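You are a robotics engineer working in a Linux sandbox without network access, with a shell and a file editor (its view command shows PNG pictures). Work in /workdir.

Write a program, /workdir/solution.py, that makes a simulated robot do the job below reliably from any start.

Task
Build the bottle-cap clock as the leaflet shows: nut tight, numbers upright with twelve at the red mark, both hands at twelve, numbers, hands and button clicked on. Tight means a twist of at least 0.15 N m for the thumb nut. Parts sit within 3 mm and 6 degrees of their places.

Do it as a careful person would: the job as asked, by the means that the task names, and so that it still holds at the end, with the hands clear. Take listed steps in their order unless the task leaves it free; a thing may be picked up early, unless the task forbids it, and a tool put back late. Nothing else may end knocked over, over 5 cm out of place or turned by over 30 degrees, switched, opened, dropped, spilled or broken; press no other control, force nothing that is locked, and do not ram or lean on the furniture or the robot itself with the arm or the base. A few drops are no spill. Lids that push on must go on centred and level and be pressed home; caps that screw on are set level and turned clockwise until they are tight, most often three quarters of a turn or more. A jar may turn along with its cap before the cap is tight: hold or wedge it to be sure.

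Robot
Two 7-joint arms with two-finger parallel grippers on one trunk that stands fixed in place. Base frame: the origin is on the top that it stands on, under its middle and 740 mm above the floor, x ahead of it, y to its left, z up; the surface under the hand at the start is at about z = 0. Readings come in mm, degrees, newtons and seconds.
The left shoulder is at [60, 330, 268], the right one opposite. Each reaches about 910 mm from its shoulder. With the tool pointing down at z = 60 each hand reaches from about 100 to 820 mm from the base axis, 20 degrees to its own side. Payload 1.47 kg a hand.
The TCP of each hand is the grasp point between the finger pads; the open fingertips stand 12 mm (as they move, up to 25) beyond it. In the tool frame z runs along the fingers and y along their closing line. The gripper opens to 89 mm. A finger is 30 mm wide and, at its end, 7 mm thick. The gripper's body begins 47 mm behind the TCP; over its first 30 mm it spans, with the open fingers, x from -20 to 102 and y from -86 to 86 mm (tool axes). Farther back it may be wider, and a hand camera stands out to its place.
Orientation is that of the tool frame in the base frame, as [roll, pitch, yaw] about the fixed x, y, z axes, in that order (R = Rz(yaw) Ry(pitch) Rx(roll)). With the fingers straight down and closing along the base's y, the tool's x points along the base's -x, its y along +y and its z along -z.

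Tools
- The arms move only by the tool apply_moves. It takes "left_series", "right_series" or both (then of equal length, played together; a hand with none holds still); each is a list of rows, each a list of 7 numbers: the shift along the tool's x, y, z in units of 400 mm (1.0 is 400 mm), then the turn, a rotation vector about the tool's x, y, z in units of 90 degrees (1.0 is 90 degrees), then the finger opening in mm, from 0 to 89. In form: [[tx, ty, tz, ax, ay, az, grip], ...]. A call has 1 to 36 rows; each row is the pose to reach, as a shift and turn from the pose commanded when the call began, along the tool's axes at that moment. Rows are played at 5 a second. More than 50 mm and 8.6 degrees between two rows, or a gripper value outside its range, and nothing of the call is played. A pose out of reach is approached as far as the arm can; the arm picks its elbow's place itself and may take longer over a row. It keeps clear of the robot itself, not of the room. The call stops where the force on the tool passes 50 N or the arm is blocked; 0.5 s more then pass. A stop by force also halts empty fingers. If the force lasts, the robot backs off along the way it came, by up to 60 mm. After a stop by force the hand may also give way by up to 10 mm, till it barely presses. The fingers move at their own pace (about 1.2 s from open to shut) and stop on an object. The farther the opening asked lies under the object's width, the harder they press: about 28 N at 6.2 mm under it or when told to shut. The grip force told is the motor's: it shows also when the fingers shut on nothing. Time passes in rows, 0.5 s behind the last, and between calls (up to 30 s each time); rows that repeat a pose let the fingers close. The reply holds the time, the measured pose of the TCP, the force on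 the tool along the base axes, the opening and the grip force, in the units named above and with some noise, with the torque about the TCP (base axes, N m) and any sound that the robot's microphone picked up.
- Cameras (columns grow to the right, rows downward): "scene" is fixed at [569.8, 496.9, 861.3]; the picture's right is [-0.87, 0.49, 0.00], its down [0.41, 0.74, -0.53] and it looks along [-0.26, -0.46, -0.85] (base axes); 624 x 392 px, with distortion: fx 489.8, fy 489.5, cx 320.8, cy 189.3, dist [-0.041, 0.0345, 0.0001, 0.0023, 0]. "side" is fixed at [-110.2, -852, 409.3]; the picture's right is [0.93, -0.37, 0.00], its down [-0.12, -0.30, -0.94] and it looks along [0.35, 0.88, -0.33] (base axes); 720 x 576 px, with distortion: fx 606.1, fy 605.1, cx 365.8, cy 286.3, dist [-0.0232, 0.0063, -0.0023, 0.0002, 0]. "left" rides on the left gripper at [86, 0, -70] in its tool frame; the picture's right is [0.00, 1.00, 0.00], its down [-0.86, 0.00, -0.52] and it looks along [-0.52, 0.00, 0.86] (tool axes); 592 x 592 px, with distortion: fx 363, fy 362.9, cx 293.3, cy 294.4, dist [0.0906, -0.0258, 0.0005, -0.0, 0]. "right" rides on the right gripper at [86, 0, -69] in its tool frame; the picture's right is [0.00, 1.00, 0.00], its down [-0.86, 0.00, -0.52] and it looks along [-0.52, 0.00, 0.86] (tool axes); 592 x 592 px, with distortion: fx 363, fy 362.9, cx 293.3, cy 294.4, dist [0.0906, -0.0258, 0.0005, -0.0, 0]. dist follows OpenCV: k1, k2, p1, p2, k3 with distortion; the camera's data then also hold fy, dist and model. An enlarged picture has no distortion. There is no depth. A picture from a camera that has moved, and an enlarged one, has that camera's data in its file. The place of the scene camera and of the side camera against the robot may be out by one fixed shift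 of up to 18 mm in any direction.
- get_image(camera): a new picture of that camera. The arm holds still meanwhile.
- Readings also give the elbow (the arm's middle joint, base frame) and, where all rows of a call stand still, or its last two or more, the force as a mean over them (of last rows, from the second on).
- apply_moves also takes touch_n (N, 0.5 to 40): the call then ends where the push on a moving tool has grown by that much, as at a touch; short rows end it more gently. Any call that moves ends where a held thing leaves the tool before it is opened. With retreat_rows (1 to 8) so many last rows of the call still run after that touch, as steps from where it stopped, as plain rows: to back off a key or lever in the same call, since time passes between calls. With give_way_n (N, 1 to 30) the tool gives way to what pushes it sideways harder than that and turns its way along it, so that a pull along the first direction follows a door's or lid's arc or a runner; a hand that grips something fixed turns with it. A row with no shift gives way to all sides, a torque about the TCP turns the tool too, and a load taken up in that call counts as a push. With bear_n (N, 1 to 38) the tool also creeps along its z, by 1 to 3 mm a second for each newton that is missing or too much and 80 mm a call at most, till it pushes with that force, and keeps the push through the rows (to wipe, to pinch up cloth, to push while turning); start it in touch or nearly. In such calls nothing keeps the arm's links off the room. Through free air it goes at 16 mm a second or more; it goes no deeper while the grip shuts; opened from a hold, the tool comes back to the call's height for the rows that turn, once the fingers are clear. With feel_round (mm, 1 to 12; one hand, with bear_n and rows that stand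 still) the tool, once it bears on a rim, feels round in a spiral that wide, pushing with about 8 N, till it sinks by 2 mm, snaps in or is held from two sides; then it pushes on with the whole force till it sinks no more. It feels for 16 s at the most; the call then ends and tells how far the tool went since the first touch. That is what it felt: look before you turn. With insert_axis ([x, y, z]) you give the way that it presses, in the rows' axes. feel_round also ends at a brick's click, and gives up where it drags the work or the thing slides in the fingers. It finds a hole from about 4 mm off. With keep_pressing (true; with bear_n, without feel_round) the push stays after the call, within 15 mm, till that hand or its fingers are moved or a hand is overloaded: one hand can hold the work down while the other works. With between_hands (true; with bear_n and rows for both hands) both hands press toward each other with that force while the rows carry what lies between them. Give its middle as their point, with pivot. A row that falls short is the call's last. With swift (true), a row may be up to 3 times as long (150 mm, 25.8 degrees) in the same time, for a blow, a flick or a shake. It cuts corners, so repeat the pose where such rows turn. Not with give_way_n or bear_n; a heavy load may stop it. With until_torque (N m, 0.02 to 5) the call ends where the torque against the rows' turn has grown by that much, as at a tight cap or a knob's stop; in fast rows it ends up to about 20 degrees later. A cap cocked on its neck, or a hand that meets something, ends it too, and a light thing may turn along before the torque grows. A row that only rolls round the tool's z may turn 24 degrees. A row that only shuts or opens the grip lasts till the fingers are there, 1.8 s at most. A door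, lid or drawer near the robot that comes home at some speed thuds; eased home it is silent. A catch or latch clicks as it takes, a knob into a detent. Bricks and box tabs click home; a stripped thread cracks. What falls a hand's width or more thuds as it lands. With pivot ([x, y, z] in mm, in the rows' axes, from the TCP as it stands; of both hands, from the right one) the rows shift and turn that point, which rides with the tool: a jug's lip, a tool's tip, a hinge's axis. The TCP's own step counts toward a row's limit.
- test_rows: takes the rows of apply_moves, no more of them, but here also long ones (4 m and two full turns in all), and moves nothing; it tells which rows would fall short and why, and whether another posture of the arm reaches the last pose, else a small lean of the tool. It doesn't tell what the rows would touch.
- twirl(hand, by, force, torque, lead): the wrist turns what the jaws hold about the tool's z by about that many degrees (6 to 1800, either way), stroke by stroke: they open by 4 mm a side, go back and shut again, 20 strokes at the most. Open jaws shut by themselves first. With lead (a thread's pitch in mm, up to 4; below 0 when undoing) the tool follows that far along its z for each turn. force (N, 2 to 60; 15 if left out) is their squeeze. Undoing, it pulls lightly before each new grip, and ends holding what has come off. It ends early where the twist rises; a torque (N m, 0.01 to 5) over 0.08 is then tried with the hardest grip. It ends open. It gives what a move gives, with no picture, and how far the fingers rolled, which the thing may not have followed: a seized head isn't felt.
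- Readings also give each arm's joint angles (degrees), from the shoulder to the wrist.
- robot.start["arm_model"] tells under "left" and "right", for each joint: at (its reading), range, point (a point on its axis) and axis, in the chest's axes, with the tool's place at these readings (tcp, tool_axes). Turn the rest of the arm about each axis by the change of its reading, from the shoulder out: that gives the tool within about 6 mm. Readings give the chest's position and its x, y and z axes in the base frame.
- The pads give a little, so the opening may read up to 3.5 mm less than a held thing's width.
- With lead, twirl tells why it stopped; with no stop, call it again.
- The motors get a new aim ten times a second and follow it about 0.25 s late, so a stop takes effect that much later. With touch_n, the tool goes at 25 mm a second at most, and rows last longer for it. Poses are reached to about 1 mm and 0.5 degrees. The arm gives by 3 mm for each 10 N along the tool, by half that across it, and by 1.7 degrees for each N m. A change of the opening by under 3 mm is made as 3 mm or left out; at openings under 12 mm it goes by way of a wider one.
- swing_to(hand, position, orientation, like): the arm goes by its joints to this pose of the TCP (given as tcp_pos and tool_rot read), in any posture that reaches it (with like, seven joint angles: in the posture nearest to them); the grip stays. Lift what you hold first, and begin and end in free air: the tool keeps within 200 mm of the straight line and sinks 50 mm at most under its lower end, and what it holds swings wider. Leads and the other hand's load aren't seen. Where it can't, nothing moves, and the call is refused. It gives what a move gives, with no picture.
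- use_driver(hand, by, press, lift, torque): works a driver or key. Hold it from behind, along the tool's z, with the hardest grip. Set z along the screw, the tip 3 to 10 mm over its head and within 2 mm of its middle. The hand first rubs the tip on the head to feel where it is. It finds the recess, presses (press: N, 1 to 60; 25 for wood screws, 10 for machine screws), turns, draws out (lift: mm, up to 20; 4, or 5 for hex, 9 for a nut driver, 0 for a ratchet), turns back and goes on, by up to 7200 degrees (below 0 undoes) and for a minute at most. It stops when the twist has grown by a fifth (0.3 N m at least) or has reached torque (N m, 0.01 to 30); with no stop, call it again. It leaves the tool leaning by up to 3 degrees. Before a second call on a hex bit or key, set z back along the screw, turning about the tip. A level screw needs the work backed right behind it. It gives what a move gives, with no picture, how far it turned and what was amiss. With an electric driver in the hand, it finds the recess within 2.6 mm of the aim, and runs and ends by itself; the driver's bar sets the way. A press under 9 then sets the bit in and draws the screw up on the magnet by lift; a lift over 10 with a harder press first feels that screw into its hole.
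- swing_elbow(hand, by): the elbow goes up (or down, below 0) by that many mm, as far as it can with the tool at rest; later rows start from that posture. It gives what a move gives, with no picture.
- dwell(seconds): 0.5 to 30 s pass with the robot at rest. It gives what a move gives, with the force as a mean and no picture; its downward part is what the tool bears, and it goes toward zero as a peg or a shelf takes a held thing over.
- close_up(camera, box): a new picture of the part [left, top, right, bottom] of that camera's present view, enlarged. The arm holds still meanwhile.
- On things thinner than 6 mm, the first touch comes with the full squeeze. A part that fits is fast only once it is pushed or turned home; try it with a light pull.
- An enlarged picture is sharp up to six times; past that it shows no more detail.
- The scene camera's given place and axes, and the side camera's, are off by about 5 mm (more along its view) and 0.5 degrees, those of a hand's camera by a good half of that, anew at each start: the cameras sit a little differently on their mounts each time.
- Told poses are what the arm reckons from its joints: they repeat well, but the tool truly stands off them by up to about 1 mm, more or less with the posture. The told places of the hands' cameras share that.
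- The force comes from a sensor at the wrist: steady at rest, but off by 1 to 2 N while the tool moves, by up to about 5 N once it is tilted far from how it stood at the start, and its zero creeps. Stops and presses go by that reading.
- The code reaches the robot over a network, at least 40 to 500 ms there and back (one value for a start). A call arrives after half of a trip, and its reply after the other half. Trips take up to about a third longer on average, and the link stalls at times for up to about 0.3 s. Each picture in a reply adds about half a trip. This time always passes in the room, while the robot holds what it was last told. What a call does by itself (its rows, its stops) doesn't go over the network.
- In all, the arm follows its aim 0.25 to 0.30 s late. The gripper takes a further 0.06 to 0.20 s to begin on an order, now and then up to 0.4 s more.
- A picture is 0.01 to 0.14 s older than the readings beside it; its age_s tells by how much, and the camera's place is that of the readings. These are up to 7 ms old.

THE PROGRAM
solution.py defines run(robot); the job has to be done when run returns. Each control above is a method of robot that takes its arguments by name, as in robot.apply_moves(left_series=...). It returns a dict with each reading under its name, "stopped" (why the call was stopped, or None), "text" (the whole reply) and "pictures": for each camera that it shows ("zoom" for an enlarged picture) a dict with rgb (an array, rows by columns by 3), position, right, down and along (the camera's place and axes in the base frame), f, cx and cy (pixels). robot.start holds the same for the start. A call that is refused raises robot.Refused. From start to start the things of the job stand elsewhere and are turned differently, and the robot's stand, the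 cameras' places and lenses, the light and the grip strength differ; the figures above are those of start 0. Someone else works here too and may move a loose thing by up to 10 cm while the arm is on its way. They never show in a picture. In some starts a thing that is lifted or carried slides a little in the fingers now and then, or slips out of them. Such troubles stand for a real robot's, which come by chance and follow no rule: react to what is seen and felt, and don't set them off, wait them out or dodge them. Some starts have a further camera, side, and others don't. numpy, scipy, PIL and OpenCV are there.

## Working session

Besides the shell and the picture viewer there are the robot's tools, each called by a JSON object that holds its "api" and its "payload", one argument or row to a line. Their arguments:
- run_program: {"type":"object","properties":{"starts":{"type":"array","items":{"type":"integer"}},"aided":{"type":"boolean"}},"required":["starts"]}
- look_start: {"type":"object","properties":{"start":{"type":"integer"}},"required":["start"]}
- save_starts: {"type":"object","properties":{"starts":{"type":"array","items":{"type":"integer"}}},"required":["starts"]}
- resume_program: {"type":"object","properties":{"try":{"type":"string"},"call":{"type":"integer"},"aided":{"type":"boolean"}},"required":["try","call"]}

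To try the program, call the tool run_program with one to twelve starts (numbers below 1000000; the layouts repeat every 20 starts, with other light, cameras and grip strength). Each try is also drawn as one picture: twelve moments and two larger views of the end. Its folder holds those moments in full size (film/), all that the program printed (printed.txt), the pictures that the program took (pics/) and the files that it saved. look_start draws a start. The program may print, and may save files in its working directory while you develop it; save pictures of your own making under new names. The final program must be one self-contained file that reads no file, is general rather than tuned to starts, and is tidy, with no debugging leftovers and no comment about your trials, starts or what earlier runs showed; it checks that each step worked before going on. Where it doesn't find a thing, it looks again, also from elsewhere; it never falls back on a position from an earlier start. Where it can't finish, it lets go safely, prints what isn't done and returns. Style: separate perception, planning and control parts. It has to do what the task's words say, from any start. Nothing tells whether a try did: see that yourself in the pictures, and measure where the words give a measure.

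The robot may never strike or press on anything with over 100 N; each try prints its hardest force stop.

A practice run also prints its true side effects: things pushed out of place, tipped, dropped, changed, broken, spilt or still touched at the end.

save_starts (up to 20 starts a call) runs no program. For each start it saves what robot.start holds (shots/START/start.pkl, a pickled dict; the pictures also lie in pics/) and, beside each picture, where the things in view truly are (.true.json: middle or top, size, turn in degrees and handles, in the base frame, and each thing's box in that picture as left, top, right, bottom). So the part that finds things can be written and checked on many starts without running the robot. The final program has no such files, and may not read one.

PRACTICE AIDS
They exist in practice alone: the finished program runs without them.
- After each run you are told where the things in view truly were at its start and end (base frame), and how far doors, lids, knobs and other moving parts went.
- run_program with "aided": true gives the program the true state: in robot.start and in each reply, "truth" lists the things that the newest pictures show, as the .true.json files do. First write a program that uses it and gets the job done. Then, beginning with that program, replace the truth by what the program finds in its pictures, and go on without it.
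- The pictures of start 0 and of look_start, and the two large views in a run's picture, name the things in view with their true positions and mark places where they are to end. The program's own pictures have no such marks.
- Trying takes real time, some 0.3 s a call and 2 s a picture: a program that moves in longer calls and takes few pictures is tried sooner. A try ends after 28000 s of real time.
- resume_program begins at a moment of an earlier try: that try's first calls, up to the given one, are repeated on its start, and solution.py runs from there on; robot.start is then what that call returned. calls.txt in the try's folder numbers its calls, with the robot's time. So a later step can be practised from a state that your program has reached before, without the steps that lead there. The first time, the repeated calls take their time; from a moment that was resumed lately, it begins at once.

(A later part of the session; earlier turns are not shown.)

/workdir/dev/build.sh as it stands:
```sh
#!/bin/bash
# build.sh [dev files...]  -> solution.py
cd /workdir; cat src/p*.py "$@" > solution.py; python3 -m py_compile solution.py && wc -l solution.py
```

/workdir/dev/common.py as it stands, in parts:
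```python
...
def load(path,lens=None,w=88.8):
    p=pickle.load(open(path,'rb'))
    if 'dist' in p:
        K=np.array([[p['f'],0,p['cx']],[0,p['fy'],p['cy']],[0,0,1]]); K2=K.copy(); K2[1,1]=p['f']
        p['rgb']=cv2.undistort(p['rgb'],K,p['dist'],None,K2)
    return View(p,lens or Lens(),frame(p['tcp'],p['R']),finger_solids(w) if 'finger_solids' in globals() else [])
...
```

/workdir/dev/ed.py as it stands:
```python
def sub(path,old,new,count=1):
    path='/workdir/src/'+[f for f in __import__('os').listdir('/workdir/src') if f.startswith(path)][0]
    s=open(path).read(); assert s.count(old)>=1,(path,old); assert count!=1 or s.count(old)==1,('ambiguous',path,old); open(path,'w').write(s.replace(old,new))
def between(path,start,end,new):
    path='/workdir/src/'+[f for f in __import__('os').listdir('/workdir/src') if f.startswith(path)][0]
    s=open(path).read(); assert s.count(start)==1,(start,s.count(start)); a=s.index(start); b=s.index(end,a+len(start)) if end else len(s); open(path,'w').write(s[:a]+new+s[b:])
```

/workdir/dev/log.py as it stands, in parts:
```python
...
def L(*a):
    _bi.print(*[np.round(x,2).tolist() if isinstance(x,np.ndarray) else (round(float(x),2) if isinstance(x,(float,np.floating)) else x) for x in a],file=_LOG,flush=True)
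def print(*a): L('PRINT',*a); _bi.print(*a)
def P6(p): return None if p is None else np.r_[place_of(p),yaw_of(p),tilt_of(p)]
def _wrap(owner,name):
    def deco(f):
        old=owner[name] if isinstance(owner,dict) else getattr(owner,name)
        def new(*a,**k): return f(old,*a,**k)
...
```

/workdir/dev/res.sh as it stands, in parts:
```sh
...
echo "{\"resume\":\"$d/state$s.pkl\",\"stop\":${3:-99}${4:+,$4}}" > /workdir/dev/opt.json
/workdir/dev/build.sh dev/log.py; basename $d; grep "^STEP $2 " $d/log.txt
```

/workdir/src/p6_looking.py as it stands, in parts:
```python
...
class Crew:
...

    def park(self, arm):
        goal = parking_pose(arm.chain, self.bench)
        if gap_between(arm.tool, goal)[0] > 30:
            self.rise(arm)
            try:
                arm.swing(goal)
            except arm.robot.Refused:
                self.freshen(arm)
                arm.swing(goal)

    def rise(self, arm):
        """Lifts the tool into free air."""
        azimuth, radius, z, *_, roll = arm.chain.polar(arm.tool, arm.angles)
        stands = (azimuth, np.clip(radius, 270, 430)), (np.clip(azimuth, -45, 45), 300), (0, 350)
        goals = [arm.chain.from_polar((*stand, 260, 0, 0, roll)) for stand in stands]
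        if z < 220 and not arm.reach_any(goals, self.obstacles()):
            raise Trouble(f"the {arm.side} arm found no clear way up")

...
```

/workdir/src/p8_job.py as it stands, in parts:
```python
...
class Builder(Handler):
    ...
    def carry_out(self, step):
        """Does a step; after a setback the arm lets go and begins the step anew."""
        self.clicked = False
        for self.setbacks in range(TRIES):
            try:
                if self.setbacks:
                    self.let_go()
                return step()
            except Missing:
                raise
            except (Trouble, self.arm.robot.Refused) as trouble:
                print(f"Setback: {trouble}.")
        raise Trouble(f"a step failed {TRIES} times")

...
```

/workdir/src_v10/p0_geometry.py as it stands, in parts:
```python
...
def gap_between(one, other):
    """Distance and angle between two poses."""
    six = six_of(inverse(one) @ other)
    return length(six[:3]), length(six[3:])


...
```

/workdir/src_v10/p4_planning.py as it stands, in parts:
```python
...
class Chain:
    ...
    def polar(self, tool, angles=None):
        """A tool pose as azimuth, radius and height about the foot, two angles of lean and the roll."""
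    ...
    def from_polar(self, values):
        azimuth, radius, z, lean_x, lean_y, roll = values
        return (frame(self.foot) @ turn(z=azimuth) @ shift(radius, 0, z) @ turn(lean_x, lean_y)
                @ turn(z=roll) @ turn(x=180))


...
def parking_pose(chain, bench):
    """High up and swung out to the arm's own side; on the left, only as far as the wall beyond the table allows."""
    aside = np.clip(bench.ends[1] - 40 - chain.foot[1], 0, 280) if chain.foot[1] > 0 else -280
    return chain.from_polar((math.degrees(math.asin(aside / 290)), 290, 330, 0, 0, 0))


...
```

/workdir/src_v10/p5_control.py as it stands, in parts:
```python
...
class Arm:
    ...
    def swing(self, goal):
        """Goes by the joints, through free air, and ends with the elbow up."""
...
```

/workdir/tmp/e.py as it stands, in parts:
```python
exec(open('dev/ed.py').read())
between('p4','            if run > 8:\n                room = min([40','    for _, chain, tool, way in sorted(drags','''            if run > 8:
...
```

```bash
cd /workdir; tail -8 runs/067_start203/log.txt | cut -c1-200; cat runs/067_start203/links.txt; echo '{}' > dev/opt.json; python3 - <<'E'
import pickle
d=pickle.load(open('/workdir/shots/0/start.pkl','rb')); print(d['arm_model']['right']['range'])
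E
```

```text
  refine hour hand v [2] [343.82, 150.16, 45.75, 0.43, 0.03] d [-0.07, -0.03, 0.01, 0.0, -0.0, 0.28] shown 0.96
  refine minute hand v [2] [344.15, 151.04, 57.35, -0.5, 0.82] d [-0.14, 0.12, -0.1, -0.0, 0.0, -0.11] shown 0.89
  refine button v [2] [344.04, 150.6, 65.82, 2.11, 0.21] d [-0.08, 0.11, -0.22, 0.0, -0.0, 0.54] shown 0.87
    r #1061 1782.8 [278.0, 40.5, 260.0, 59.5, 0.1] w 60.4 F [0.5, -0.3, 0.6]
    r #1062 1786.4 [134.9, -610.0, 330.4, -75.0, 0.0] w 60.4 F [0.3, -0.4, 0.5]
    r #1063 1787.6 [135.5, -610.0, 330.4, -74.9, 0.1] w 60.4 F [0.3, -0.5, 0.5]
PRINT The clock is built.
real 859.27 calls 1063 views 2
{"c": 1057, "side": "right", "q": [63.5, 21.3, -4.5, 99.8, 1.8, 59.0, -1.1], "elbow": [133.0, -193.0, 522.0], "tcp": [346.0, 156.0, 164.0], "low": 377.0, "paper": 420.0, "back": 364.0, "wall": 822.0, "rest": 334.0}
{"c": 1061, "side": "right", "q": [62.5, -8.6, -2.7, 121.0, -0.6, 67.7, 0.6], "elbow": [66.0, -324.0, 565.0], "tcp": [278.0, 40.0, 260.0], "low": 395.0, "paper": 523.0, "back": 430.0, "wall": 939.0, "rest": 364.0}
{"c": 1062, "side": "right", "q": [-72.5, -37.1, -1.7, 132.7, -1.1, 84.4, 1.2], "elbow": [18.0, -202.0, 533.0], "tcp": [135.0, -610.0, 330.0], "low": 382.0, "paper": 638.0, "back": 556.0, "wall": 1116.0, "rest": 350.0}
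{"c": 1063, "side": "right", "q": [-72.4, -37.0, -1.7, 132.6, -1.1, 84.4, 1.3], "elbow": [18.0, -202.0, 533.0], "tcp": [136.0, -610.0, 330.0], "low": 382.0, "paper": 639.0, "back": 556.0, "wall": 1116.0, "rest": 350.0}
[[-175.0, 175.0], [-116.0, 118.0], [-175.0, 175.0], [-3.0, 181.0], [-175.0, 175.0], [-95.0, 178.0], [-175.0, 175.0]]
```

```bash
cd /workdir; cp src_v10/p6_looking.py src_v10/p7_handling.py src_v10/p8_job.py src/; python3 - <<'E'
exec(open('dev/ed.py').read())
sub('p6','''    def park(self, arm):
        goal = parking_pose(arm.chain, self.bench)
        if gap_between(arm.tool, goal)[0] > 30:
            self.rise(arm)
            arm.swing(goal)
''','''    def park(self, arm):
        """Swings an arm out of the way; where the robot refuses the whole arc, in two halves."""
        chain, goal = arm.chain, parking_pose(arm.chain, self.bench)
        if gap_between(arm.tool, goal)[0] > 30:
            self.rise(arm)
            try:
                arm.swing(goal)
            except arm.robot.Refused:
                arm.swing(chain.from_polar((chain.polar(arm.tool) + chain.polar(goal)) / 2))
                arm.swing(goal)
''')
E
grep -h REFUSED runs/0[3-6]*/log.txt | sort | uniq -c; grep -l Traceback runs/0[3-6]*/log.txt; cat src/p2_vision.py
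```

```text
      1     REFUSED swing_to it found no way there; nothing moved
runs/059_start162/log.txt
runs/059_start165/log.txt
runs/059_start178/log.txt


# ---------------------------------------------------------------------------
# Perception: pictures, colours and the fitting of shapes to edges
# ---------------------------------------------------------------------------

TABLE_TINT = np.array([-0.23, -0.19])
HOUSING_SLOPE = 0.72  # Below this slope of its rays a camera may see its own gripper.

# For each paint: log(red / green), log(blue / green), brightness and, where it
# matters, the sum of both logs; each as the corners of a trapezoid of membership.
ANY = (-1e4, -1e3, 1e3, 1e4)
PAINTS = {
    "table": ((-0.6, -0.45, -0.16, -0.08), (-0.7, -0.5, -0.05, 0.05), ANY),
    "wood": ((0.04, 0.10, 0.45, 0.6), (-0.85, -0.7, -0.18, -0.1), ANY),
    "orange": ((0.19, 0.27, 0.5, 0.65), (-0.85, -0.7, -0.3, -0.2), ANY),
    "pale": ((-0.14, -0.08, 0.06, 0.12), (-0.3, -0.22, 0.15, 0.25), (70, 100, 300, 301)),
    "black": ((-0.19, -0.12, 0.14, 0.24), (-0.3, -0.14, 0.2, 0.3), (-2, -1, 80, 110)),
    "steel": ((-0.16, -0.1, 0.05, 0.1), (-0.16, -0.08, 0.3, 0.4), (35, 55, 300, 301)),
    "red": ((0.45, 0.7, 9, 10), (-0.6, -0.4, 0.3, 0.4), ANY),
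    "blue": ((-10, -9, -0.15, -0.02), (0.1, 0.3, 9, 10), ANY),
    "yellow": ((-0.14, -0.04, 0.5, 0.7), ANY, ANY, (-10, -9, -0.42, -0.3)),
    "label": ((-0.12, -0.06, 0.07, 0.12), (-0.28, -0.2, 0.2, 0.3)),
    "teal": ((-10, -9, -0.6, -0.42), (-0.5, -0.4, 0.05, 0.15), ANY),
}
COLOURLESS = ("black", "steel", "label")


def log_tint(rgb):
    logs = np.log(rgb + 4)
    return logs[..., [0, 2]] - logs[..., 1:2]


@dataclass
class Lens:
    """What has been learnt about one hand's camera."""
    offset: np.ndarray = field(default_factory=lambda: np.eye(4))
    cast: np.ndarray = field(default_factory=lambda: np.zeros(2))

    def learn_cast(self, view):
        tint = log_tint(view.smooth)[(view.paint("table") > 0.5) & view.clear]
        if len(tint) > 5000:
            self.cast = np.median(tint, axis=0) - TABLE_TINT


class View:
    """An undistorted picture of a hand's camera, and the fingers that stand in it."""

    def __init__(self, picture, lens, tool, fingers):
        self.rgb = picture["rgb"].astype(np.float32)
        self.smooth = cv2.GaussianBlur(self.rgb, (0, 0), 1.0)
        self.focal, self.centre = picture["f"], np.array([picture["cx"], picture["cy"]])
        self.told = told_pose(picture)
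        self.lens, self.tool, self.fingers = lens, tool, fingers
        self.size = np.array(self.rgb.shape[1::-1])
        self.clear = ~self.cover(fingers, tool, grow=6)
        self.clear[max(0, round(self.centre[1] + HOUSING_SLOPE * self.focal)):] = False
        self._paints = {}

    @property
    def pose(self):
        return self.told @ self.lens.offset

    def pixels_of(self, in_camera):
        return in_camera[..., :2] / np.maximum(in_camera[..., 2:], 1.0) * self.focal + self.centre

    def project(self, points):
        return self.pixels_of(carry(inverse(self.pose), points))

    def rays(self, pixels):
        flat = (np.asarray(pixels, float) - self.centre) / self.focal
        return unit(np.concatenate([flat, np.ones_like(flat[..., :1])], axis=-1)) @ self.pose[:3, :3].T

    def at_height(self, pixels, z):
        eye, rays = place_of(self.pose), self.rays(pixels)
        return eye + rays * (z - eye[2]) / rays[..., 2:]

    def scale(self, point):
        """Pixels for each mm at this point."""
        return self.focal / max(carry(inverse(self.pose), point)[2], 1.0)

    def contains(self, pixels, border=0):
        return np.all((pixels >= border) & (pixels <= self.size - 1 - border), axis=-1)

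    def cover(self, solids, pose=np.eye(4), grow=0):
        """The pixels that these solids take up."""
        mask = np.zeros(self.size[::-1], np.uint8)
        for solid in solids:
            pixels = np.clip(self.project(carry(pose, solid.corners)), -3e4, 3e4)
            outline = cv2.convexHull(np.round(pixels).astype(np.int32))
            cv2.fillConvexPoly(mask, outline, 1)
            if grow:
                cv2.polylines(mask, [outline], True, 1, 2 * int(grow))
        return mask > 0

    def paint(self, name):
        """How well each pixel matches a paint, from 0 to 1; glare washes out both a tint and the camera's cast."""
        if name not in self._paints:
            glare = np.interp(self.smooth[..., :2].min(axis=2, keepdims=True), (235, 250), (0, 1))
            tint = (log_tint(self.smooth) - self.lens.cast * (1 - glare)) * (1 + 0.9 * glare)
            channels = tint[..., 0], tint[..., 1], self.smooth[..., 1], tint.sum(axis=2)
            fits = [np.interp(channel, corners, (0, 1, 1, 0))
                    for channel, corners in zip(channels, PAINTS[name])]
            member = np.prod(fits, axis=0).astype(np.float32)
            if name == "black":  # An upright black face mirrors the table's tint, very dimly.
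                member = np.maximum(member, np.interp(self.smooth.max(axis=2), (28, 40), (0.8, 0)), dtype=np.float32)
            self._paints[name] = self.without_backdrop(member) if name == "steel" else member
        return self._paints[name]

    def slopes(self):
        """How fast the colour changes at each pixel."""
        return np.sqrt(np.square(np.gradient(np.log(self.smooth + 20), axis=(0, 1))).sum(axis=(0, 3)))

    def without_backdrop(self, member):
        """Takes from a paint the wide, even areas that share it, such as the board or a paper."""
        labels = ndimage.label((member > 0.3) & (self.slopes() < 0.035))[0]
        scale = self.scale(self.at_height(self.size / 2, 20))
        backdrop = (labels > 0) & (np.bincount(labels.ravel())[labels] > 700 * scale ** 2)
        member = member * ~ndimage.binary_dilation(backdrop, iterations=2)
        return ndimage.grey_opening(member, max(3, round(2.5 * scale)))


def told_pose(picture):
    axes = np.c_[picture["right"], picture["down"], picture["along"]]
    return frame(picture["position"], Rotation.from_matrix(axes).as_matrix())


def sample(image, pixels, outside=0.0):
    """Bilinear values of an image at a two-dimensional array of pixels."""
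    pixels = np.clip(pixels, -1e4, 1e4).astype(np.float32)
    return cv2.remap(image, pixels[..., 0], pixels[..., 1], cv2.INTER_LINEAR,
                     borderMode=cv2.BORDER_CONSTANT, borderValue=outside)


@dataclass
class Edges:
    """Edge points of a shape in one view, and where the picture has them."""
    view: View
    points: np.ndarray
    normals: np.ndarray
    targets: np.ndarray
    weights: np.ndarray
    scale: float

    def misses(self, to_camera):
        """How far each point lies off its edge, in mm."""
        pixels = self.view.pixels_of(carry(to_camera, self.points))
        return np.sum((pixels - self.targets) * self.normals, axis=1) / self.scale


def edges_in_sight(view, shape, pose, others, outline_only):
    """The shape's edge points that the view can show, with their pixels and outward normals."""
    eye = place_of(view.pose)
    index, outline = shape.visible(carry(inverse(pose), eye))
    if outline_only:
        index = index[outline]
    for solids, where in ((view.fingers, view.tool), (others, np.eye(4))):
        for solid in solids:
            points = carry(inverse(where) @ pose, shape.points[index])
            index = index[~solid.hides(points, carry(inverse(where), eye), skin=0.0)]
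    index = index[view.contains(view.project(carry(pose, shape.points[index])), border=4)]
    points = shape.points[index]
    pixels = view.project(carry(pose, points))
    along = unit(view.project(carry(pose, points + 0.1 * shape.directions[index])) - pixels)
    normals = along[:, ::-1] * (1, -1)
    outside = points + 0.1 * (shape.normal_a[index] + shape.normal_b[index])
    outward = np.sum((view.project(carry(pose, outside)) - pixels) * normals, axis=1)
    return index, pixels, normals * np.where(outward < 0, -1, 1)[:, None]


def match_edges(view, shape, pose, reach, paint=None, others=()):
    """Looks for each edge point within reach (mm) of where the pose puts it.

    With a paint only the outline counts, and only where that paint ends.
    """
    index, pixels, normals = edges_in_sight(view, shape, pose, others, paint is not None)
    scale = view.scale(place_of(pose))
    if len(index) == 0:
        return Edges(view, np.zeros((0, 3)), normals, pixels, np.zeros(0), scale)
    span = max(reach * scale, 2.5)
    steps = np.arange(-math.ceil(span) - 3, math.ceil(span) + 4)
    across = pixels[:, None] + steps[None, :, None] * normals[:, None]
    along = (normals[:, ::-1] * (1, -1))[:, None]
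    colours = np.mean([sample(view.smooth, across + k * along) for k in (-1.5, 0, 1.5)], axis=0)
    sharpness = np.linalg.norm(np.gradient(colours, axis=1), axis=2)
    if paint is None:
        logs = np.log(colours + 20)
        cues = np.dstack([0.5 * logs[..., 1], logs[..., 0] - logs[..., 1], logs[..., 2] - logs[..., 1]])
        strength = np.linalg.norm(np.gradient(cues, axis=1), axis=2) / 0.03
        dip = np.maximum(np.gradient(np.gradient(colours[..., 1], axis=1), axis=1), 0)
        stroke = shape.stroke[index]
        strength[stroke], sharpness[stroke] = dip[stroke] / 3, dip[stroke]
    else:
        member = np.mean([sample(view.paint(paint), across + k * along) for k in (-1.5, 0, 1.5)], axis=0)
        strength = np.maximum(-ndimage.gaussian_filter1d(member, 1.5, axis=1, order=1), 0) / 0.08
    strength *= view.contains(across, border=2)
    peaks = (strength >= np.roll(strength, 1, axis=1)) & (strength >= np.roll(strength, -1, axis=1))
    merit = np.sqrt(strength) * peaks * np.exp(-(steps / span) ** 2) * (np.abs(steps) <= span)
    best = np.clip(merit.argmax(axis=1), 3, len(steps) - 4)
    rows = np.arange(len(index))
    weights = np.clip(strength[rows, best] - 0.2, 0, 1) * (merit.max(axis=1) > 0)
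    near = best[:, None] + np.arange(-2, 3)
    best = near[rows, sharpness[rows[:, None], near].argmax(axis=1)]
    before, peak, after = (sharpness[rows, best + k] for k in (-1, 0, 1))
    fraction = np.clip(0.5 * (after - before) / np.maximum(2 * peak - before - after, 1e-6), -0.5, 0.5)
    targets = pixels + (steps[best] + fraction)[:, None] * normals
    return Edges(view, shape.points[index], normals, targets, weights, scale)


def adjust(matches, to_camera, values, spread, tolerance):
    """Robust least squares of the edge misses; spread is each value's prior, 0 to hold it."""
    free = np.flatnonzero(spread)
    values = values.copy()
    trust = np.concatenate([m.weights * 25 / max(m.weights.sum(), 25) for m in matches]) / 0.1 ** 2

    def misses(trial):
        return np.concatenate([m.misses(to_camera(trial, m.view)) for m in matches])

    for _ in range(4):
        now = misses(values)
        slopes = np.array([(misses(values + 1e-3 * np.eye(len(values))[k]) - now) / 1e-3 for k in free])
        weighted = slopes * trust / (1 + (now / tolerance) ** 2) ** 2
        prior = 1 / spread[free] ** 2
        values[free] -= np.linalg.solve(weighted @ slopes.T + np.diag(prior),
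                                        weighted @ now + prior * values[free])
    return values


def agreement(views, shape, pose, paint=None, others=()):
    """The share of the shape's edges that the views show in their place."""
    found = total = 0
    for view in views:
        edges = match_edges(view, shape, pose, 2 * shape.play, paint, others)
        close = np.abs(edges.misses(inverse(view.pose) @ pose)) < max(shape.play, 1.5 / edges.scale)
        found += np.sum(close & (edges.weights > 0.1))
        total += len(close)
    return found / max(total, 12)


def fit(views, shape, guess, spread, reaches, paint=None, others=(), start=None):
    """The pose near the guess at which the shape's edges meet those of the views."""
    spread = np.array(spread, float)
    values = np.zeros(6) if start is None else six_of(inverse(guess) @ start)
    for reach in reaches:
        matches = [match_edges(view, shape, guess @ motion(values), reach, paint, others) for view in views]
        values = adjust(matches, lambda trial, view: inverse(view.pose) @ guess @ motion(trial),
                        values, spread, max(0.5 * reach, 1.0 / matches[0].scale))
    return guess @ motion(values)


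def calibrate(views, shape, guess, own_poses, others):
    """Fits the views' lens and the pose of a shape that each view shows at its own pose; returns the pose.

    A view that the shape fits badly is left out, and fitted anew once the lens is known better.
    """
    lens = views[0].lens
    spread = np.array([8, 8, 0, 0.2, 0.2, 3, 4, 4, 4, 0.5, 0.5, 0.5])
    values = np.r_[np.zeros(6), six_of(lens.offset)]

    def to_camera(trial, view):
        return inverse(view.told @ motion(trial[6:])) @ guess @ motion(trial[:6])

    for _ in range(3):
        shares = [agreement([view], shape, pose, None, others) for view, pose in zip(views, own_poses)]
        matches = [match_edges(view, shape, pose, 0.6, None, others)
                   for view, pose, share in zip(views, own_poses, shares) if share > max(shares) - 0.2]
        for tolerance in (10, 3, 1, 0.5):
            values = adjust(matches, to_camera, values, spread, tolerance)
        lens.offset, pose = motion(values[6:]), guess @ motion(values[:6])
        if len(matches) == len(views):
            break
        own_poses = [fit([view], shape, pose, (3, 3, 3, 0.5, 0.5, 1), (3.5, 2.5, 1.5, 1, 0.6), None, others) for view in views]
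    return pose
```

```bash
cd /workdir; cat src/p3_finding.py
```

```text
# ---------------------------------------------------------------------------
# Perception: finding the things of the kit and reading the caps
# ---------------------------------------------------------------------------

TABLE_X, TABLE_Y = (-40.0, 740.0), (-880.0, 760.0)
BACK_ROW = 655.0  # Beyond this x the table holds tall things that are no part of the job.
MAP_STEP, LABEL_STEP = 4.0, 0.3
WELL_SEEN, FULLY_SEEN, PLAINLY_SEEN = 0.55, 0.72, 0.9  # shares of a part's edges


def map_grid(x_range=TABLE_X, y_range=TABLE_Y, step=MAP_STEP):
    """Points on the plane z = 0, as an array of x by y by 3."""
    x, y = np.meshgrid(np.arange(*x_range, step), np.arange(*y_range, step), indexing="ij")
    return np.dstack([x, y, np.zeros_like(x)])


def paint_map(views, paint, grid):
    """For each point of the grid: 1 where the views show the paint, -1 where not, 0 where they show nothing."""
    total = seen = 0
    for view in views:
        pixels = view.project(grid)
        clear = sample(view.clear.astype(np.float32), pixels)
        total, seen = total + clear * (2 * sample(view.paint(paint), pixels) - 1), seen + clear
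    return total / np.maximum(seen, 1)


def match_pattern(views, thing, grid, yaws, allowed=True):
    """How well at best the thing's pattern shows on the grid, from -1 to 1, and at which level pose."""
    maps = [paint_map(views, patch.paint, grid + patch.z * UP) for patch in thing.pattern]
    half = math.ceil((0.71 * thing.size + 20) / MAP_STEP)
    best = -1.0, None
    for yaw in yaws:
        score = 0
        for patch, image in zip(thing.pattern, maps):
            kernel = np.zeros((2 * half + 1, 2 * half + 1), np.float32)
            cells = np.round(patch.points @ turn(z=yaw)[:2, :2].T / MAP_STEP).astype(int) + half
            np.add.at(kernel, tuple(cells.T), patch.weight / len(cells))
            score = score + cv2.filter2D(image, -1, kernel, borderType=cv2.BORDER_CONSTANT)
        score = np.where(allowed, score, -9) / sum(abs(patch.weight) for patch in thing.pattern)
        cell = np.unravel_index(score.argmax(), score.shape)
        if score[cell] > best[0]:
            best = float(score[cell]), frame(grid[cell]) @ turn(z=yaw)
    return best


def find_large(views, thing, height=0.0, taken=()):
    """The level pose of a large thing anywhere on the table, but not on the taken solids; or None."""
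    grid = map_grid()
    allowed = np.ones(grid.shape[:2], bool)
    for solid in taken:
        allowed &= solid.distance(grid + solid.corners[:, 2].mean() * UP) > 30
    period = 90 if thing in (CRADLE, DIAL) else 180
    score, pose = match_pattern(views, thing, grid + height * UP, np.arange(-period / 2, period / 2, 5), allowed)
    if score < 0.4:
        return None
    return fit(views, thing.shape, pose, (6, 6, 0, 0, 0, 3), (8, 5, 3, 2))


def find_near(view, thing, guess, held=False):
    """The pose of a large thing within a few cm and degrees of the guess, as one view has it; held keeps it level."""
    (x, y, z), span = place_of(guess), 0.71 * thing.size + 50
    grid = map_grid((x - span, x + span), (y - span, y + span)) + z * UP
    near = np.linalg.norm(grid - (x, y, z), axis=2) < 35
    pose = match_pattern([view], thing, grid, yaw_of(guess) + np.arange(-6, 7, 3), near)[1]
    spread = (6, 6, 0, 0, 0, 3) if held else (6, 6, 8, 1, 1, 3)
    return fit([view], thing.shape, pose, spread, (7, 5, 3.5, 2.5, 1.5, 1, 0.6))


def facing_right_way(views, thing, pose):
    """Of the four quarter turns of a square thing, the one at which the views show its front."""
    def likeness(turned):
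        return sum(patch.weight * paint_map(views, patch.paint, carry(turned, [
            np.c_[patch.points, np.full(len(patch.points), patch.z)]])).mean() for patch in thing.front)

    return max((pose @ spin for spin in turns(90)), key=likeness)


def find_papers(views, taken):
    """Wedges, side by side, that hold the leaflet and the card, which lean back behind the work."""
    grid = map_grid((470, TABLE_X[1]))
    pale = paint_map(views, "pale", grid) > 0.3
    for view in views:
        pale &= sample(view.cover(taken, grow=12).astype(np.float32), view.project(grid)) == 0
    pale = ndimage.binary_opening(ndimage.binary_closing(pale, iterations=3), np.ones((8, 8)))
    wedges = []
    for first in range(0, grid.shape[1], 10):
        points = grid[:, first:first + 10][pale[:, first:first + 10]]
        if len(points):
            foot = points[:, 0].min() - MAP_STEP
            wedges.append(Solid([(foot + x, y, z) for x, z in ((0, 0), (200, 0), (160, 300))
                                 for y in (points[:, 1].min() - MAP_STEP, points[:, 1].max() + MAP_STEP)]))
    return wedges


def blobs_of(view, part, lookalikes):
    """Patches that may be the part or its label and that no lookalike accounts for, as (merit, view, pixel)."""
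    return [blob for paint, known in lookalikes.items()
            for blob in patches_of(view, view.paint(paint) > 0.5, part, paint, known)]


def rims_on_board(view, cap, board, known):
    """As blobs_of, for whatever is coloured on the pale face of the board, where a label hardly stands out."""
    face = view.cover([box((-101, 101), (-101, 101), (DIAL_FACE - 1, DIAL_FACE))], board)
    return patches_of(view, face & (view.paint("label") < 0.5), cap, cap.paint, known)


def patches_of(view, mask, part, paint, known):
    """Sharply bounded patches of a mask that are about as large as this paint is on the part; a cap's may be a ring."""
    whole = 2.4 * LABEL_RADIUS ** 2 if paint == "label" else sum(solid.hull.area for solid in part.shape.solids[:part.painted]) / 4
    open_view = view.clear & ~view.cover(known, grow=3)
    gap = max(1, round(0.5 * view.scale(view.at_height(view.size / 2, 12))))
    mask = cv2.morphologyEx((mask & open_view).astype(np.uint8), cv2.MORPH_CLOSE, np.ones((2 * gap + 1, 2 * gap + 1)))
    sharp = ndimage.maximum_filter(view.slopes(), 5 if paint == "steel" else 3) / 0.1
    sharp = np.minimum(sharp, 1) * ndimage.minimum_filter(open_view, 5, mode="constant")
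    blobs = []
    for outline in cv2.findContours(mask, cv2.RETR_LIST, cv2.CHAIN_APPROX_NONE)[0]:
        if cv2.contourArea(outline, oriented=True) < -4:
            hull = cv2.convexHull(outline)
            moments = cv2.moments(hull if part.label and paint != "label" else outline)
            middle = np.array([moments["m10"], moments["m01"]]) / moments["m00"]
            point = view.at_height(middle, 12)
            share = (moments["m00"] + len(outline) / 2) / view.scale(point) ** 2 / whole
            if 0.25 < share < 2.6 and TABLE_X[0] < point[0] < BACK_ROW and view.rays(middle)[2] < -0.4:
                solidity = moments["m00"] / cv2.contourArea(hull)
                merit = sharp[outline[:, 0, 1], outline[:, 0, 0]].mean() ** 2 * min(solidity / 0.7, 1)
                blobs.append((merit * math.exp(-math.log(share / 1.2) ** 2 / 2), view, middle))
    return blobs


@functools.lru_cache(maxsize=None)
def orientations(period):
    """Rotations about 15 degrees apart, for a silhouette that is the same after a turn by period about z."""
    leans = [turn(z=azimuth) @ turn(y=tilt) for tilt in range(0, 181, 15)
             for azimuth in np.linspace(0, 360, max(1, round(24 * math.sin(math.radians(tilt)))), endpoint=False)]
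    return np.array([lean @ turn(z=spin) for lean in leans for spin in range(0, period, 15)])


class Silhouettes:
    """Compares a part's painted area and its label with the paint that some views show about a point.

    Paint on a lookalike says little for the part, and its lack where something
    may stand in front says little against it.
    """

    def __init__(self, views, part, point, lookalikes, others):
        self.views, self.part = views, part
        self.solids = part.shape.solids[:part.painted]
        corners = np.vstack([solid.corners for solid in self.solids])
        self.core = (corners.min(axis=0) + corners.max(axis=0)) / 2
        span = 2.3 * np.linalg.norm(corners - self.core, axis=1).max()
        self.cell = max(0.8, span / 50)
        self.side = 2 * math.ceil(span / self.cell / 2) + 1
        self.zooms = [1 / (self.cell * view.scale(point)) for view in views]
        self.paints, self.maps = list(lookalikes), []
        for view, zoom in zip(views, self.zooms):
            shows = np.array([2 * view.paint(paint) - 1 for paint in self.paints])
            doubtful = np.where(shows > 0, [view.cover(known, grow=2) for known in lookalikes.values()], view.cover(others))
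            shows = np.dstack(np.float32(shows * np.where(doubtful, 0.2, 1) * view.clear))
            self.maps.append(cv2.GaussianBlur(shows, (0, 0), 0.4 / zoom))

    def drawn(self, view, zoom, pose):
        """The painted area at a pose, in cells about the part's core."""
        middle = view.project(carry(pose, self.core))
        image = np.zeros((3 * self.side, 3 * self.side, len(self.paints)), np.uint8)
        areas = [(solid.corners, (255, 0)) for solid in self.solids]
        if self.part.label and faces(pose, view) > 0:
            areas.append((circle(LABEL_RADIUS, CAP_TOP, 24), (0, 255)))
        for corners, value in areas:
            cells = (view.project(carry(pose, corners)) - middle) * 3 * zoom + (len(image) - 1) / 2
            cv2.fillConvexPoly(image, cv2.convexHull(np.round(cells * 16).astype(np.int32)), value, shift=4)
        return cv2.resize(image, (self.side,) * 2, interpolation=cv2.INTER_AREA).astype(np.float32) / 255

    def around(self, point, margin):
        """For each view the paint in cells about a point, with a margin round the silhouette."""
        half = self.side // 2 + margin
        cells = np.dstack(np.mgrid[-half:half + 1, -half:half + 1][::-1])
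        return [sample(shows, view.project(point) + cells / zoom)
                for view, zoom, shows in zip(self.views, self.zooms, self.maps)]

    def search(self, point, rotations, reach, steps):
        """For each rotation: how much paint is covered at best within reach of the point, and at which pose."""
        points = point + np.mgrid[-steps:steps + 1, -steps:steps + 1, -steps:steps + 1].reshape(3, -1).T * reach / steps
        points = points[points[:, 2] > -reach / steps]
        cells = [np.round((view.project(points) - view.project(point)) * zoom).astype(int)
                 for view, zoom in zip(self.views, self.zooms)]
        margin = np.abs(cells).max()
        windows, found = self.around(point, margin), []
        for rotation in rotations:
            pose = frame(point) @ rotation @ frame(-self.core)
            covers = sum(cv2.matchTemplate(window, self.drawn(view, zoom, pose), cv2.TM_CCORR)[y + margin, x + margin]
                         for view, zoom, window, (x, y) in zip(self.views, self.zooms, windows, map(np.transpose, cells)))
            found.append((covers.max(), frame(points[covers.argmax()] - point) @ pose))
        return sorted(found, key=lambda result: -result[0])

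    def cover(self, pose):
        """How much paint is covered at a pose, and how much could be."""
        images = [self.drawn(view, zoom, pose) for view, zoom in zip(self.views, self.zooms)]
        return np.sum(np.multiply(images, self.around(carry(pose, self.core), 0))), np.sum(images)

    def polished(self, pose, swing):
        """The best cover within a few mm of a pose and a swing about each axis, and that pose."""
        tweaks = {*itertools.product((-swing, 0, swing), repeat=3)}
        return self.search(carry(pose, self.core), [turn(*tweak) @ frame(rotation=pose[:3, :3]) for tweak in tweaks], 4, 4)[0]

    def candidates(self, point, period):
        """The best level pose, the best one on its side, and the best few at any tilt that differ."""
        rough = [pose for _, pose in self.search(point, orientations(period), 24, 8)]
        upright = [self.polished(pose, 0) for pose in [pose for pose in rough if tilt_of(pose) < 1][:4]]
        sideways = [self.polished(pose, 6) for pose in [pose for pose in rough if abs(tilt_of(pose) - 90) < 1][:6]]
        chosen = [max(group, key=lambda result: result[0])[1] for group in (upright, sideways)]
        for _, pose in sorted((self.polished(pose, 0) for pose in rough[:60]), key=lambda result: -result[0]):
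            gaps = [gap_between(pose, other) for other in chosen[2:]]
            if len(chosen) < 5 and all(distance > self.part.size / 2 or angle > 25 for distance, angle in gaps):
                chosen.append(pose)
        return chosen


def drop_below(point, others):
    """How far a point is above the table or the solid under it, if that is within 12 mm."""
    drops = np.arange(0, 12, 0.5)
    below = point - np.outer(drops, UP)
    return drops[np.argmax(np.min([below[:, 2], *(solid.distance(below) for solid in others)], axis=0) <= 0)]


def pose_near(views, part, point, lookalikes, others):
    """The part's pose, however it lies near the point, from two or more views; None if they don't show it."""
    silhouettes = Silhouettes(views, part, point, lookalikes, others)
    candidates = silhouettes.candidates(point, 360 if part in HANDS else 90 if part is MOVEMENT else 15)
    most_cover = max(1, *(silhouettes.cover(pose)[0] for pose in candidates))
    spins = turns(90) if part is MOVEMENT else [np.eye(4), turn(z=15)] if part is NUT else [np.eye(4)]
    body = Shape(silhouettes.solids)
    starts = [(guess, (3, 3, 3, tipping, tipping, 12)) for guess, tipping in zip(candidates, (0, 12, 12, 12, 12))]
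    drop = drop_below(place_of(candidates[0]), others)
    if drop > 1.5:  # Sides that mirror the table make a part seem to float.
        starts.append((shift(z=-drop) @ candidates[0], (3, 3, 0, 0, 0, 12)))
    best = 0, None
    for (guess, spread), side in itertools.product(starts, (np.eye(4), part.turned_over(np.eye(4)))):
        rough = fit(views, body, guess @ side, spread, (4, 3, 2, 1.5, 1), part.paint, others)
        for spin in spins:
            pose, shown = refine(views, part, rough @ spin, (2, 2, 2, 4, 4, 6), 2 if part is MOVEMENT else 1, others)
            cover, whole = silhouettes.cover(pose)
            corners = carry(pose, part.corners)
            buried = np.mean(np.min([corners[:, 2], *(solid.distance(corners) for solid in others)], axis=0) < -2.5)
            merit = shown + cover / most_cover - max(0, -2 - corners[:, 2].min()) / 10
            if part is MOVEMENT:
                merit += agreement(views, HANGER, pose, None, [*others, body.solids[0].moved(pose)]) / 2
            if merit > best[0] and shown > WELL_SEEN and shown + cover / whole > 1.05 and buried < 0.3:
                best = merit, pose
    return best[1]


def pose_about(view, part, guess, spread, others):
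    """The pose of a part within a few mm of the guess, and the share of it that shows; other edges may mislead a first fit."""
    found = [refine([view], part, guess, spread, 3, others)]
    if found[0][1] < FULLY_SEEN:
        steps = [np.zeros(3)] + [2 * heading(angle) for angle in range(0, 360, 60)]
        found += [refine([view], part, frame(step) @ guess, spread, 1, others) for step in steps]
    return max(found, key=lambda result: result[1])


def pose_in_fingers(view, part, guess, middle):
    """The pose of a held part, which may have slid about the middle of the grip, and the share of it that shows."""
    def refined(start):
        return refine([view], part, start, (1.5, 1.5, 0.5, 3, 3, 4), 2)

    pivot = frame(middle, view.tool[:3, :3])
    slides = [pivot @ motion(sign * step) @ inverse(pivot)
              for step in np.diag((4, 0, 3, 9, 9, 9)) if step.any() for sign in (1, -1)]
    pose, shown = refined(guess)
    for _ in range(4):
        if shown > PLAINLY_SEEN:
            break
        best = max((refined(slide @ pose) for slide in slides), key=lambda found: found[1])
        if best[1] < shown + 0.04:
            break
        pose, shown = best
    return refined(pose) if gap_between(guess, pose)[1] > 3 else (pose, shown)


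def hand_on_shaft(view, hand, seat, others):
    """The pose of a hand that hangs at any turn on the shaft, and the share of it that shows.

    A loose hand rests above its seat, and its blade droops.
    """
    reach = hand.corners[:, 0].max()
    along = np.arange(13, reach - 5, 2.0)
    probes = np.array([[(x, y, 1.4) for x in along] for y in (0, -9, 9)])
    shows = np.float32(view.paint(hand.paint) * view.clear / (view.smooth[..., 0] + 20))  # Shadows count less.
    found = []
    for height, droop in ((0, 0), (2, 0), (2, 5), (7, 3)):
        poses = [shift(z=height) @ seat @ spin @ turn(y=droop) for spin in turns(1.5)]
        blade, *flanks = np.array([sample(shows, view.project(carry(pose, probes))).mean(axis=1) for pose in poses]).T
        guess = poses[ndimage.uniform_filter1d(2 * blade - sum(flanks), 7, mode="wrap").argmax()]
        pose, shown = refine([view], hand, guess, (0.7, 0.7, 1.5, 3, 3, 5), 3, others)
        in_view = sample(view.clear.astype(np.float32), view.project(carry(pose, probes[:1]))).mean()
        found.append((pose, shown if in_view > 0.6 else 0.0))
    return max(found, key=lambda result: result[1])


def refine(views, part, guess, spread, reach, others=()):
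    """The part's pose within reach of the guess, and the share of its edges that show there."""
    reaches = [step for step in (3, 2, 1.4, 1, 0.7, 0.5, 0.4) if step <= reach]
    if not part.label:
        pose = fit(views, part.shape, guess, spread, reaches, None, others)
        return pose, share_shown(views, part.shape, pose, None, others)
    facing = sorted((view for view in views if faces(guess, view) > 0.25), key=lambda view: -faces(guess, view))
    if facing:
        score, start = match_label(facing[0], part, guess, reach + 3)
        if score > 0.65:
            pose = fit(facing, part.label, frame(place_of(guess), start[:3, :3]), spread, (0.7, 0.5, 0.4, 0.3), None, others, start)
            shown = share_shown(facing, part.label, pose, None, others)
            return pose, shown if shown > PLAINLY_SEEN or read_label(facing[0], pose, 2)[1] is part else 0.0
        if faces(guess, facing[0]) > 0.4:
            return guess, 0.0
    pose = fit(views, part.shape, guess, (*spread[:5], 0), [*reaches[:-2], 1], part.paint, others)
    inside = [sample(view.paint(part.paint), view.project(carry(pose, [circle(6, CAP_TOP)]))).mean()
              for view in views if faces(pose, view) < -0.6]
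    if np.mean(inside or [1]) < 0.3:
        return pose, 0.0
    return pose, 0.5 + 0.3 * share_shown(views, part.shape, pose, part.paint, others)


def faces(pose, view):
    """How squarely the top of a thing faces the camera, from -1 to 1."""
    return unit(place_of(view.pose) - place_of(pose)) @ pose[:3, 2]


def share_shown(views, shape, pose, paint, others):
    """The share of a shape's edges that show; between several views the arm's own errors are allowed for."""
    if len(views) == 1:
        return agreement(views, shape, pose, paint, others)
    own_poses = [fit([view], shape, pose, (0.3, 0.3, 0.3, 0, 0, 0), (1, 0.5), paint, others) for view in views]
    return np.mean([agreement([view], shape, own, paint, others) for view, own in zip(views, own_poses)])


@functools.lru_cache(maxsize=None)
def label_kernels(number):
    """The disc of a label, and for each 5 degrees of turn its print with mean 0 and length 1."""
    half = round(10.2 / LABEL_STEP)
    disc = (np.hypot(*np.mgrid[-half:half + 1, -half:half + 1]) <= half).astype(np.float32)
    kernels = []
    for spin in turns(5):
        ink = np.zeros(disc.shape, np.uint8)
        outlines = [np.round((carry(spin, outline)[:, 1::-1] / LABEL_STEP + half) * 16).astype(np.int32)
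                    for outline in number_outlines(number)]
        ink = cv2.GaussianBlur(cv2.fillPoly(ink, outlines, 255, shift=4).astype(np.float32), (0, 0), 0.8)
        kernel = (ink[disc > 0].mean() - ink) * disc
        kernels.append((spin, kernel / length(kernel)))
    return disc, kernels


def match_label(view, cap, guess, reach):
    """How well at best the cap's number shows within reach of the guess, from 0 to 1, and at which pose."""
    disc, kernels = label_kernels(cap.number)
    span = (len(disc) // 2 + round(reach / LABEL_STEP)) * LABEL_STEP
    grid = map_grid(*[(-span, span + LABEL_STEP / 2)] * 2, LABEL_STEP)
    image = sample(view.smooth.max(axis=2), view.project(carry(guess, grid + CAP_TOP * UP))) + 10
    paper = cv2.morphologyEx(image, cv2.MORPH_CLOSE, cv2.getStructuringElement(cv2.MORPH_ELLIPSE, (15, 15)))
    image = 200 * (image / paper - 1)
    sums, squares = (cv2.matchTemplate(values, disc, cv2.TM_CCORR) for values in (image, image * image))
    contrast = np.sqrt(np.maximum(squares - sums ** 2 / disc.sum(), 25 * disc.sum()))
    best = 0.0, guess
    for spin, kernel in kernels:
        score = cv2.matchTemplate(image, kernel, cv2.TM_CCORR) / contrast
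        row, column = np.unravel_index(score.argmax(), score.shape)
        if score[row, column] > best[0]:
            best = float(score[row, column]), guess @ frame(grid[row + len(disc) // 2, column + len(disc) // 2]) @ spin
    return best


def read_label(view, guess, reach):
    """The cap whose number shows best within reach of the guess, as (score, cap, pose)."""
    matches = [(*match_label(view, cap, guess, reach), cap) for cap in CAPS]
    score, pose, cap = max(matches, key=lambda match: match[0])
    return score, cap, pose


def read_tray(view, tray):
    """The poses of the caps that the view shows on the tray's posts."""
    labels = sorted((read_label(view, tray @ frame(place), 5) for place in TRAY_PLACES), key=lambda label: label[0])
    return {cap: pose for score, cap, pose in labels if score > 0.8}


def table_ends(views):
    """The least and the greatest y up to which the views show the table."""
    grid = map_grid(y_range=(-1000, 1000))
    shown = ndimage.binary_opening(paint_map(views, "table", grid) > 0.3, np.ones((10, 10)))
    if not shown.any():
        raise Trouble("the table does not show")
    return grid[shown][:, 1].min(), grid[shown][:, 1].max()


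def bare_table(views, grid):
    """For each point of the grid, how far the nearest spot is that the views don't show as bare table."""
    bare = ndimage.binary_closing(paint_map(views, "table", grid) > 0)
    return ndimage.distance_transform_edt(bare) * MAP_STEP
```

```bash
cd /workdir; for s in 162 165 178; do grep -A40 Traceback runs/059_start$s/log.txt | grep -E 'File|Error|Trouble|Missing' | tail -5 | cut -c1-200; echo; done
```

```text
  File "solution.py", line 2553, in carry_out
  File "solution.py", line 2779, in new
  File "solution.py", line 2861, in _
  File "solution.py", line 2743, in look_over
KeyError: Part(name='hour hand', shape=<<run_path>.Shape object at 0x7f5a4ef29be0>, pattern=(), front=(), posts=(), paint='black', grips=[Grip(width=15, band=(0, 9), holds=[array([[1., 0., 0., 0.],

  File "solution.py", line 2553, in carry_out
  File "solution.py", line 2779, in new
  File "solution.py", line 2861, in _
  File "solution.py", line 2743, in look_over
KeyError: Part(name='hour hand', shape=<<run_path>.Shape object at 0x7f1c02b29be0>, pattern=(), front=(), posts=(), paint='black', grips=[Grip(width=15, band=(0, 9), holds=[array([[1., 0., 0., 0.],

  File "solution.py", line 2553, in carry_out
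  File "solution.py", line 2779, in new
  File "solution.py", line 2861, in _
  File "solution.py", line 2743, in look_over
KeyError: Part(name='hour hand', shape=<<run_path>.Shape object at 0x7f6725f29be0>, pattern=(), front=(), posts=(), paint='black', grips=[Grip(width=15, band=(0, 9), holds=[array([[1., 0., 0., 0.],
```

```bash
cd /workdir; python3 - <<'E'
exec(open('dev/ed.py').read())
sub('p8','''        """Does a step; after a setback the arm lets go and begins the step anew."""''','''        """Does a step; after any setback, also a refused call or a failed fit, the arm lets go and begins anew."""''')
sub('p8','''            except (Trouble, self.arm.robot.Refused) as trouble:
                print(f"Setback''','''            except Exception as trouble:
                print(f"Setback''')
s=open('dev/log.py').read()
s=s.replace("def print(*a): L('PRINT',*a); _bi.print(*a)","""def print(*a):
    import sys as _sy
    e=_sy.exc_info()[1]
    if e is not None and not isinstance(e,Trouble): L(_tb.format_exc()); _bi.print('UNEXPECTED',type(e).__name__)
    L('PRINT',*a); _bi.print(*a)""")
open('dev/log.py','w').write(s)
E
echo '{}' > dev/opt.json; dev/build.sh dev/log.py; cp -r src src_v11
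```

```text
3018 solution.py
```

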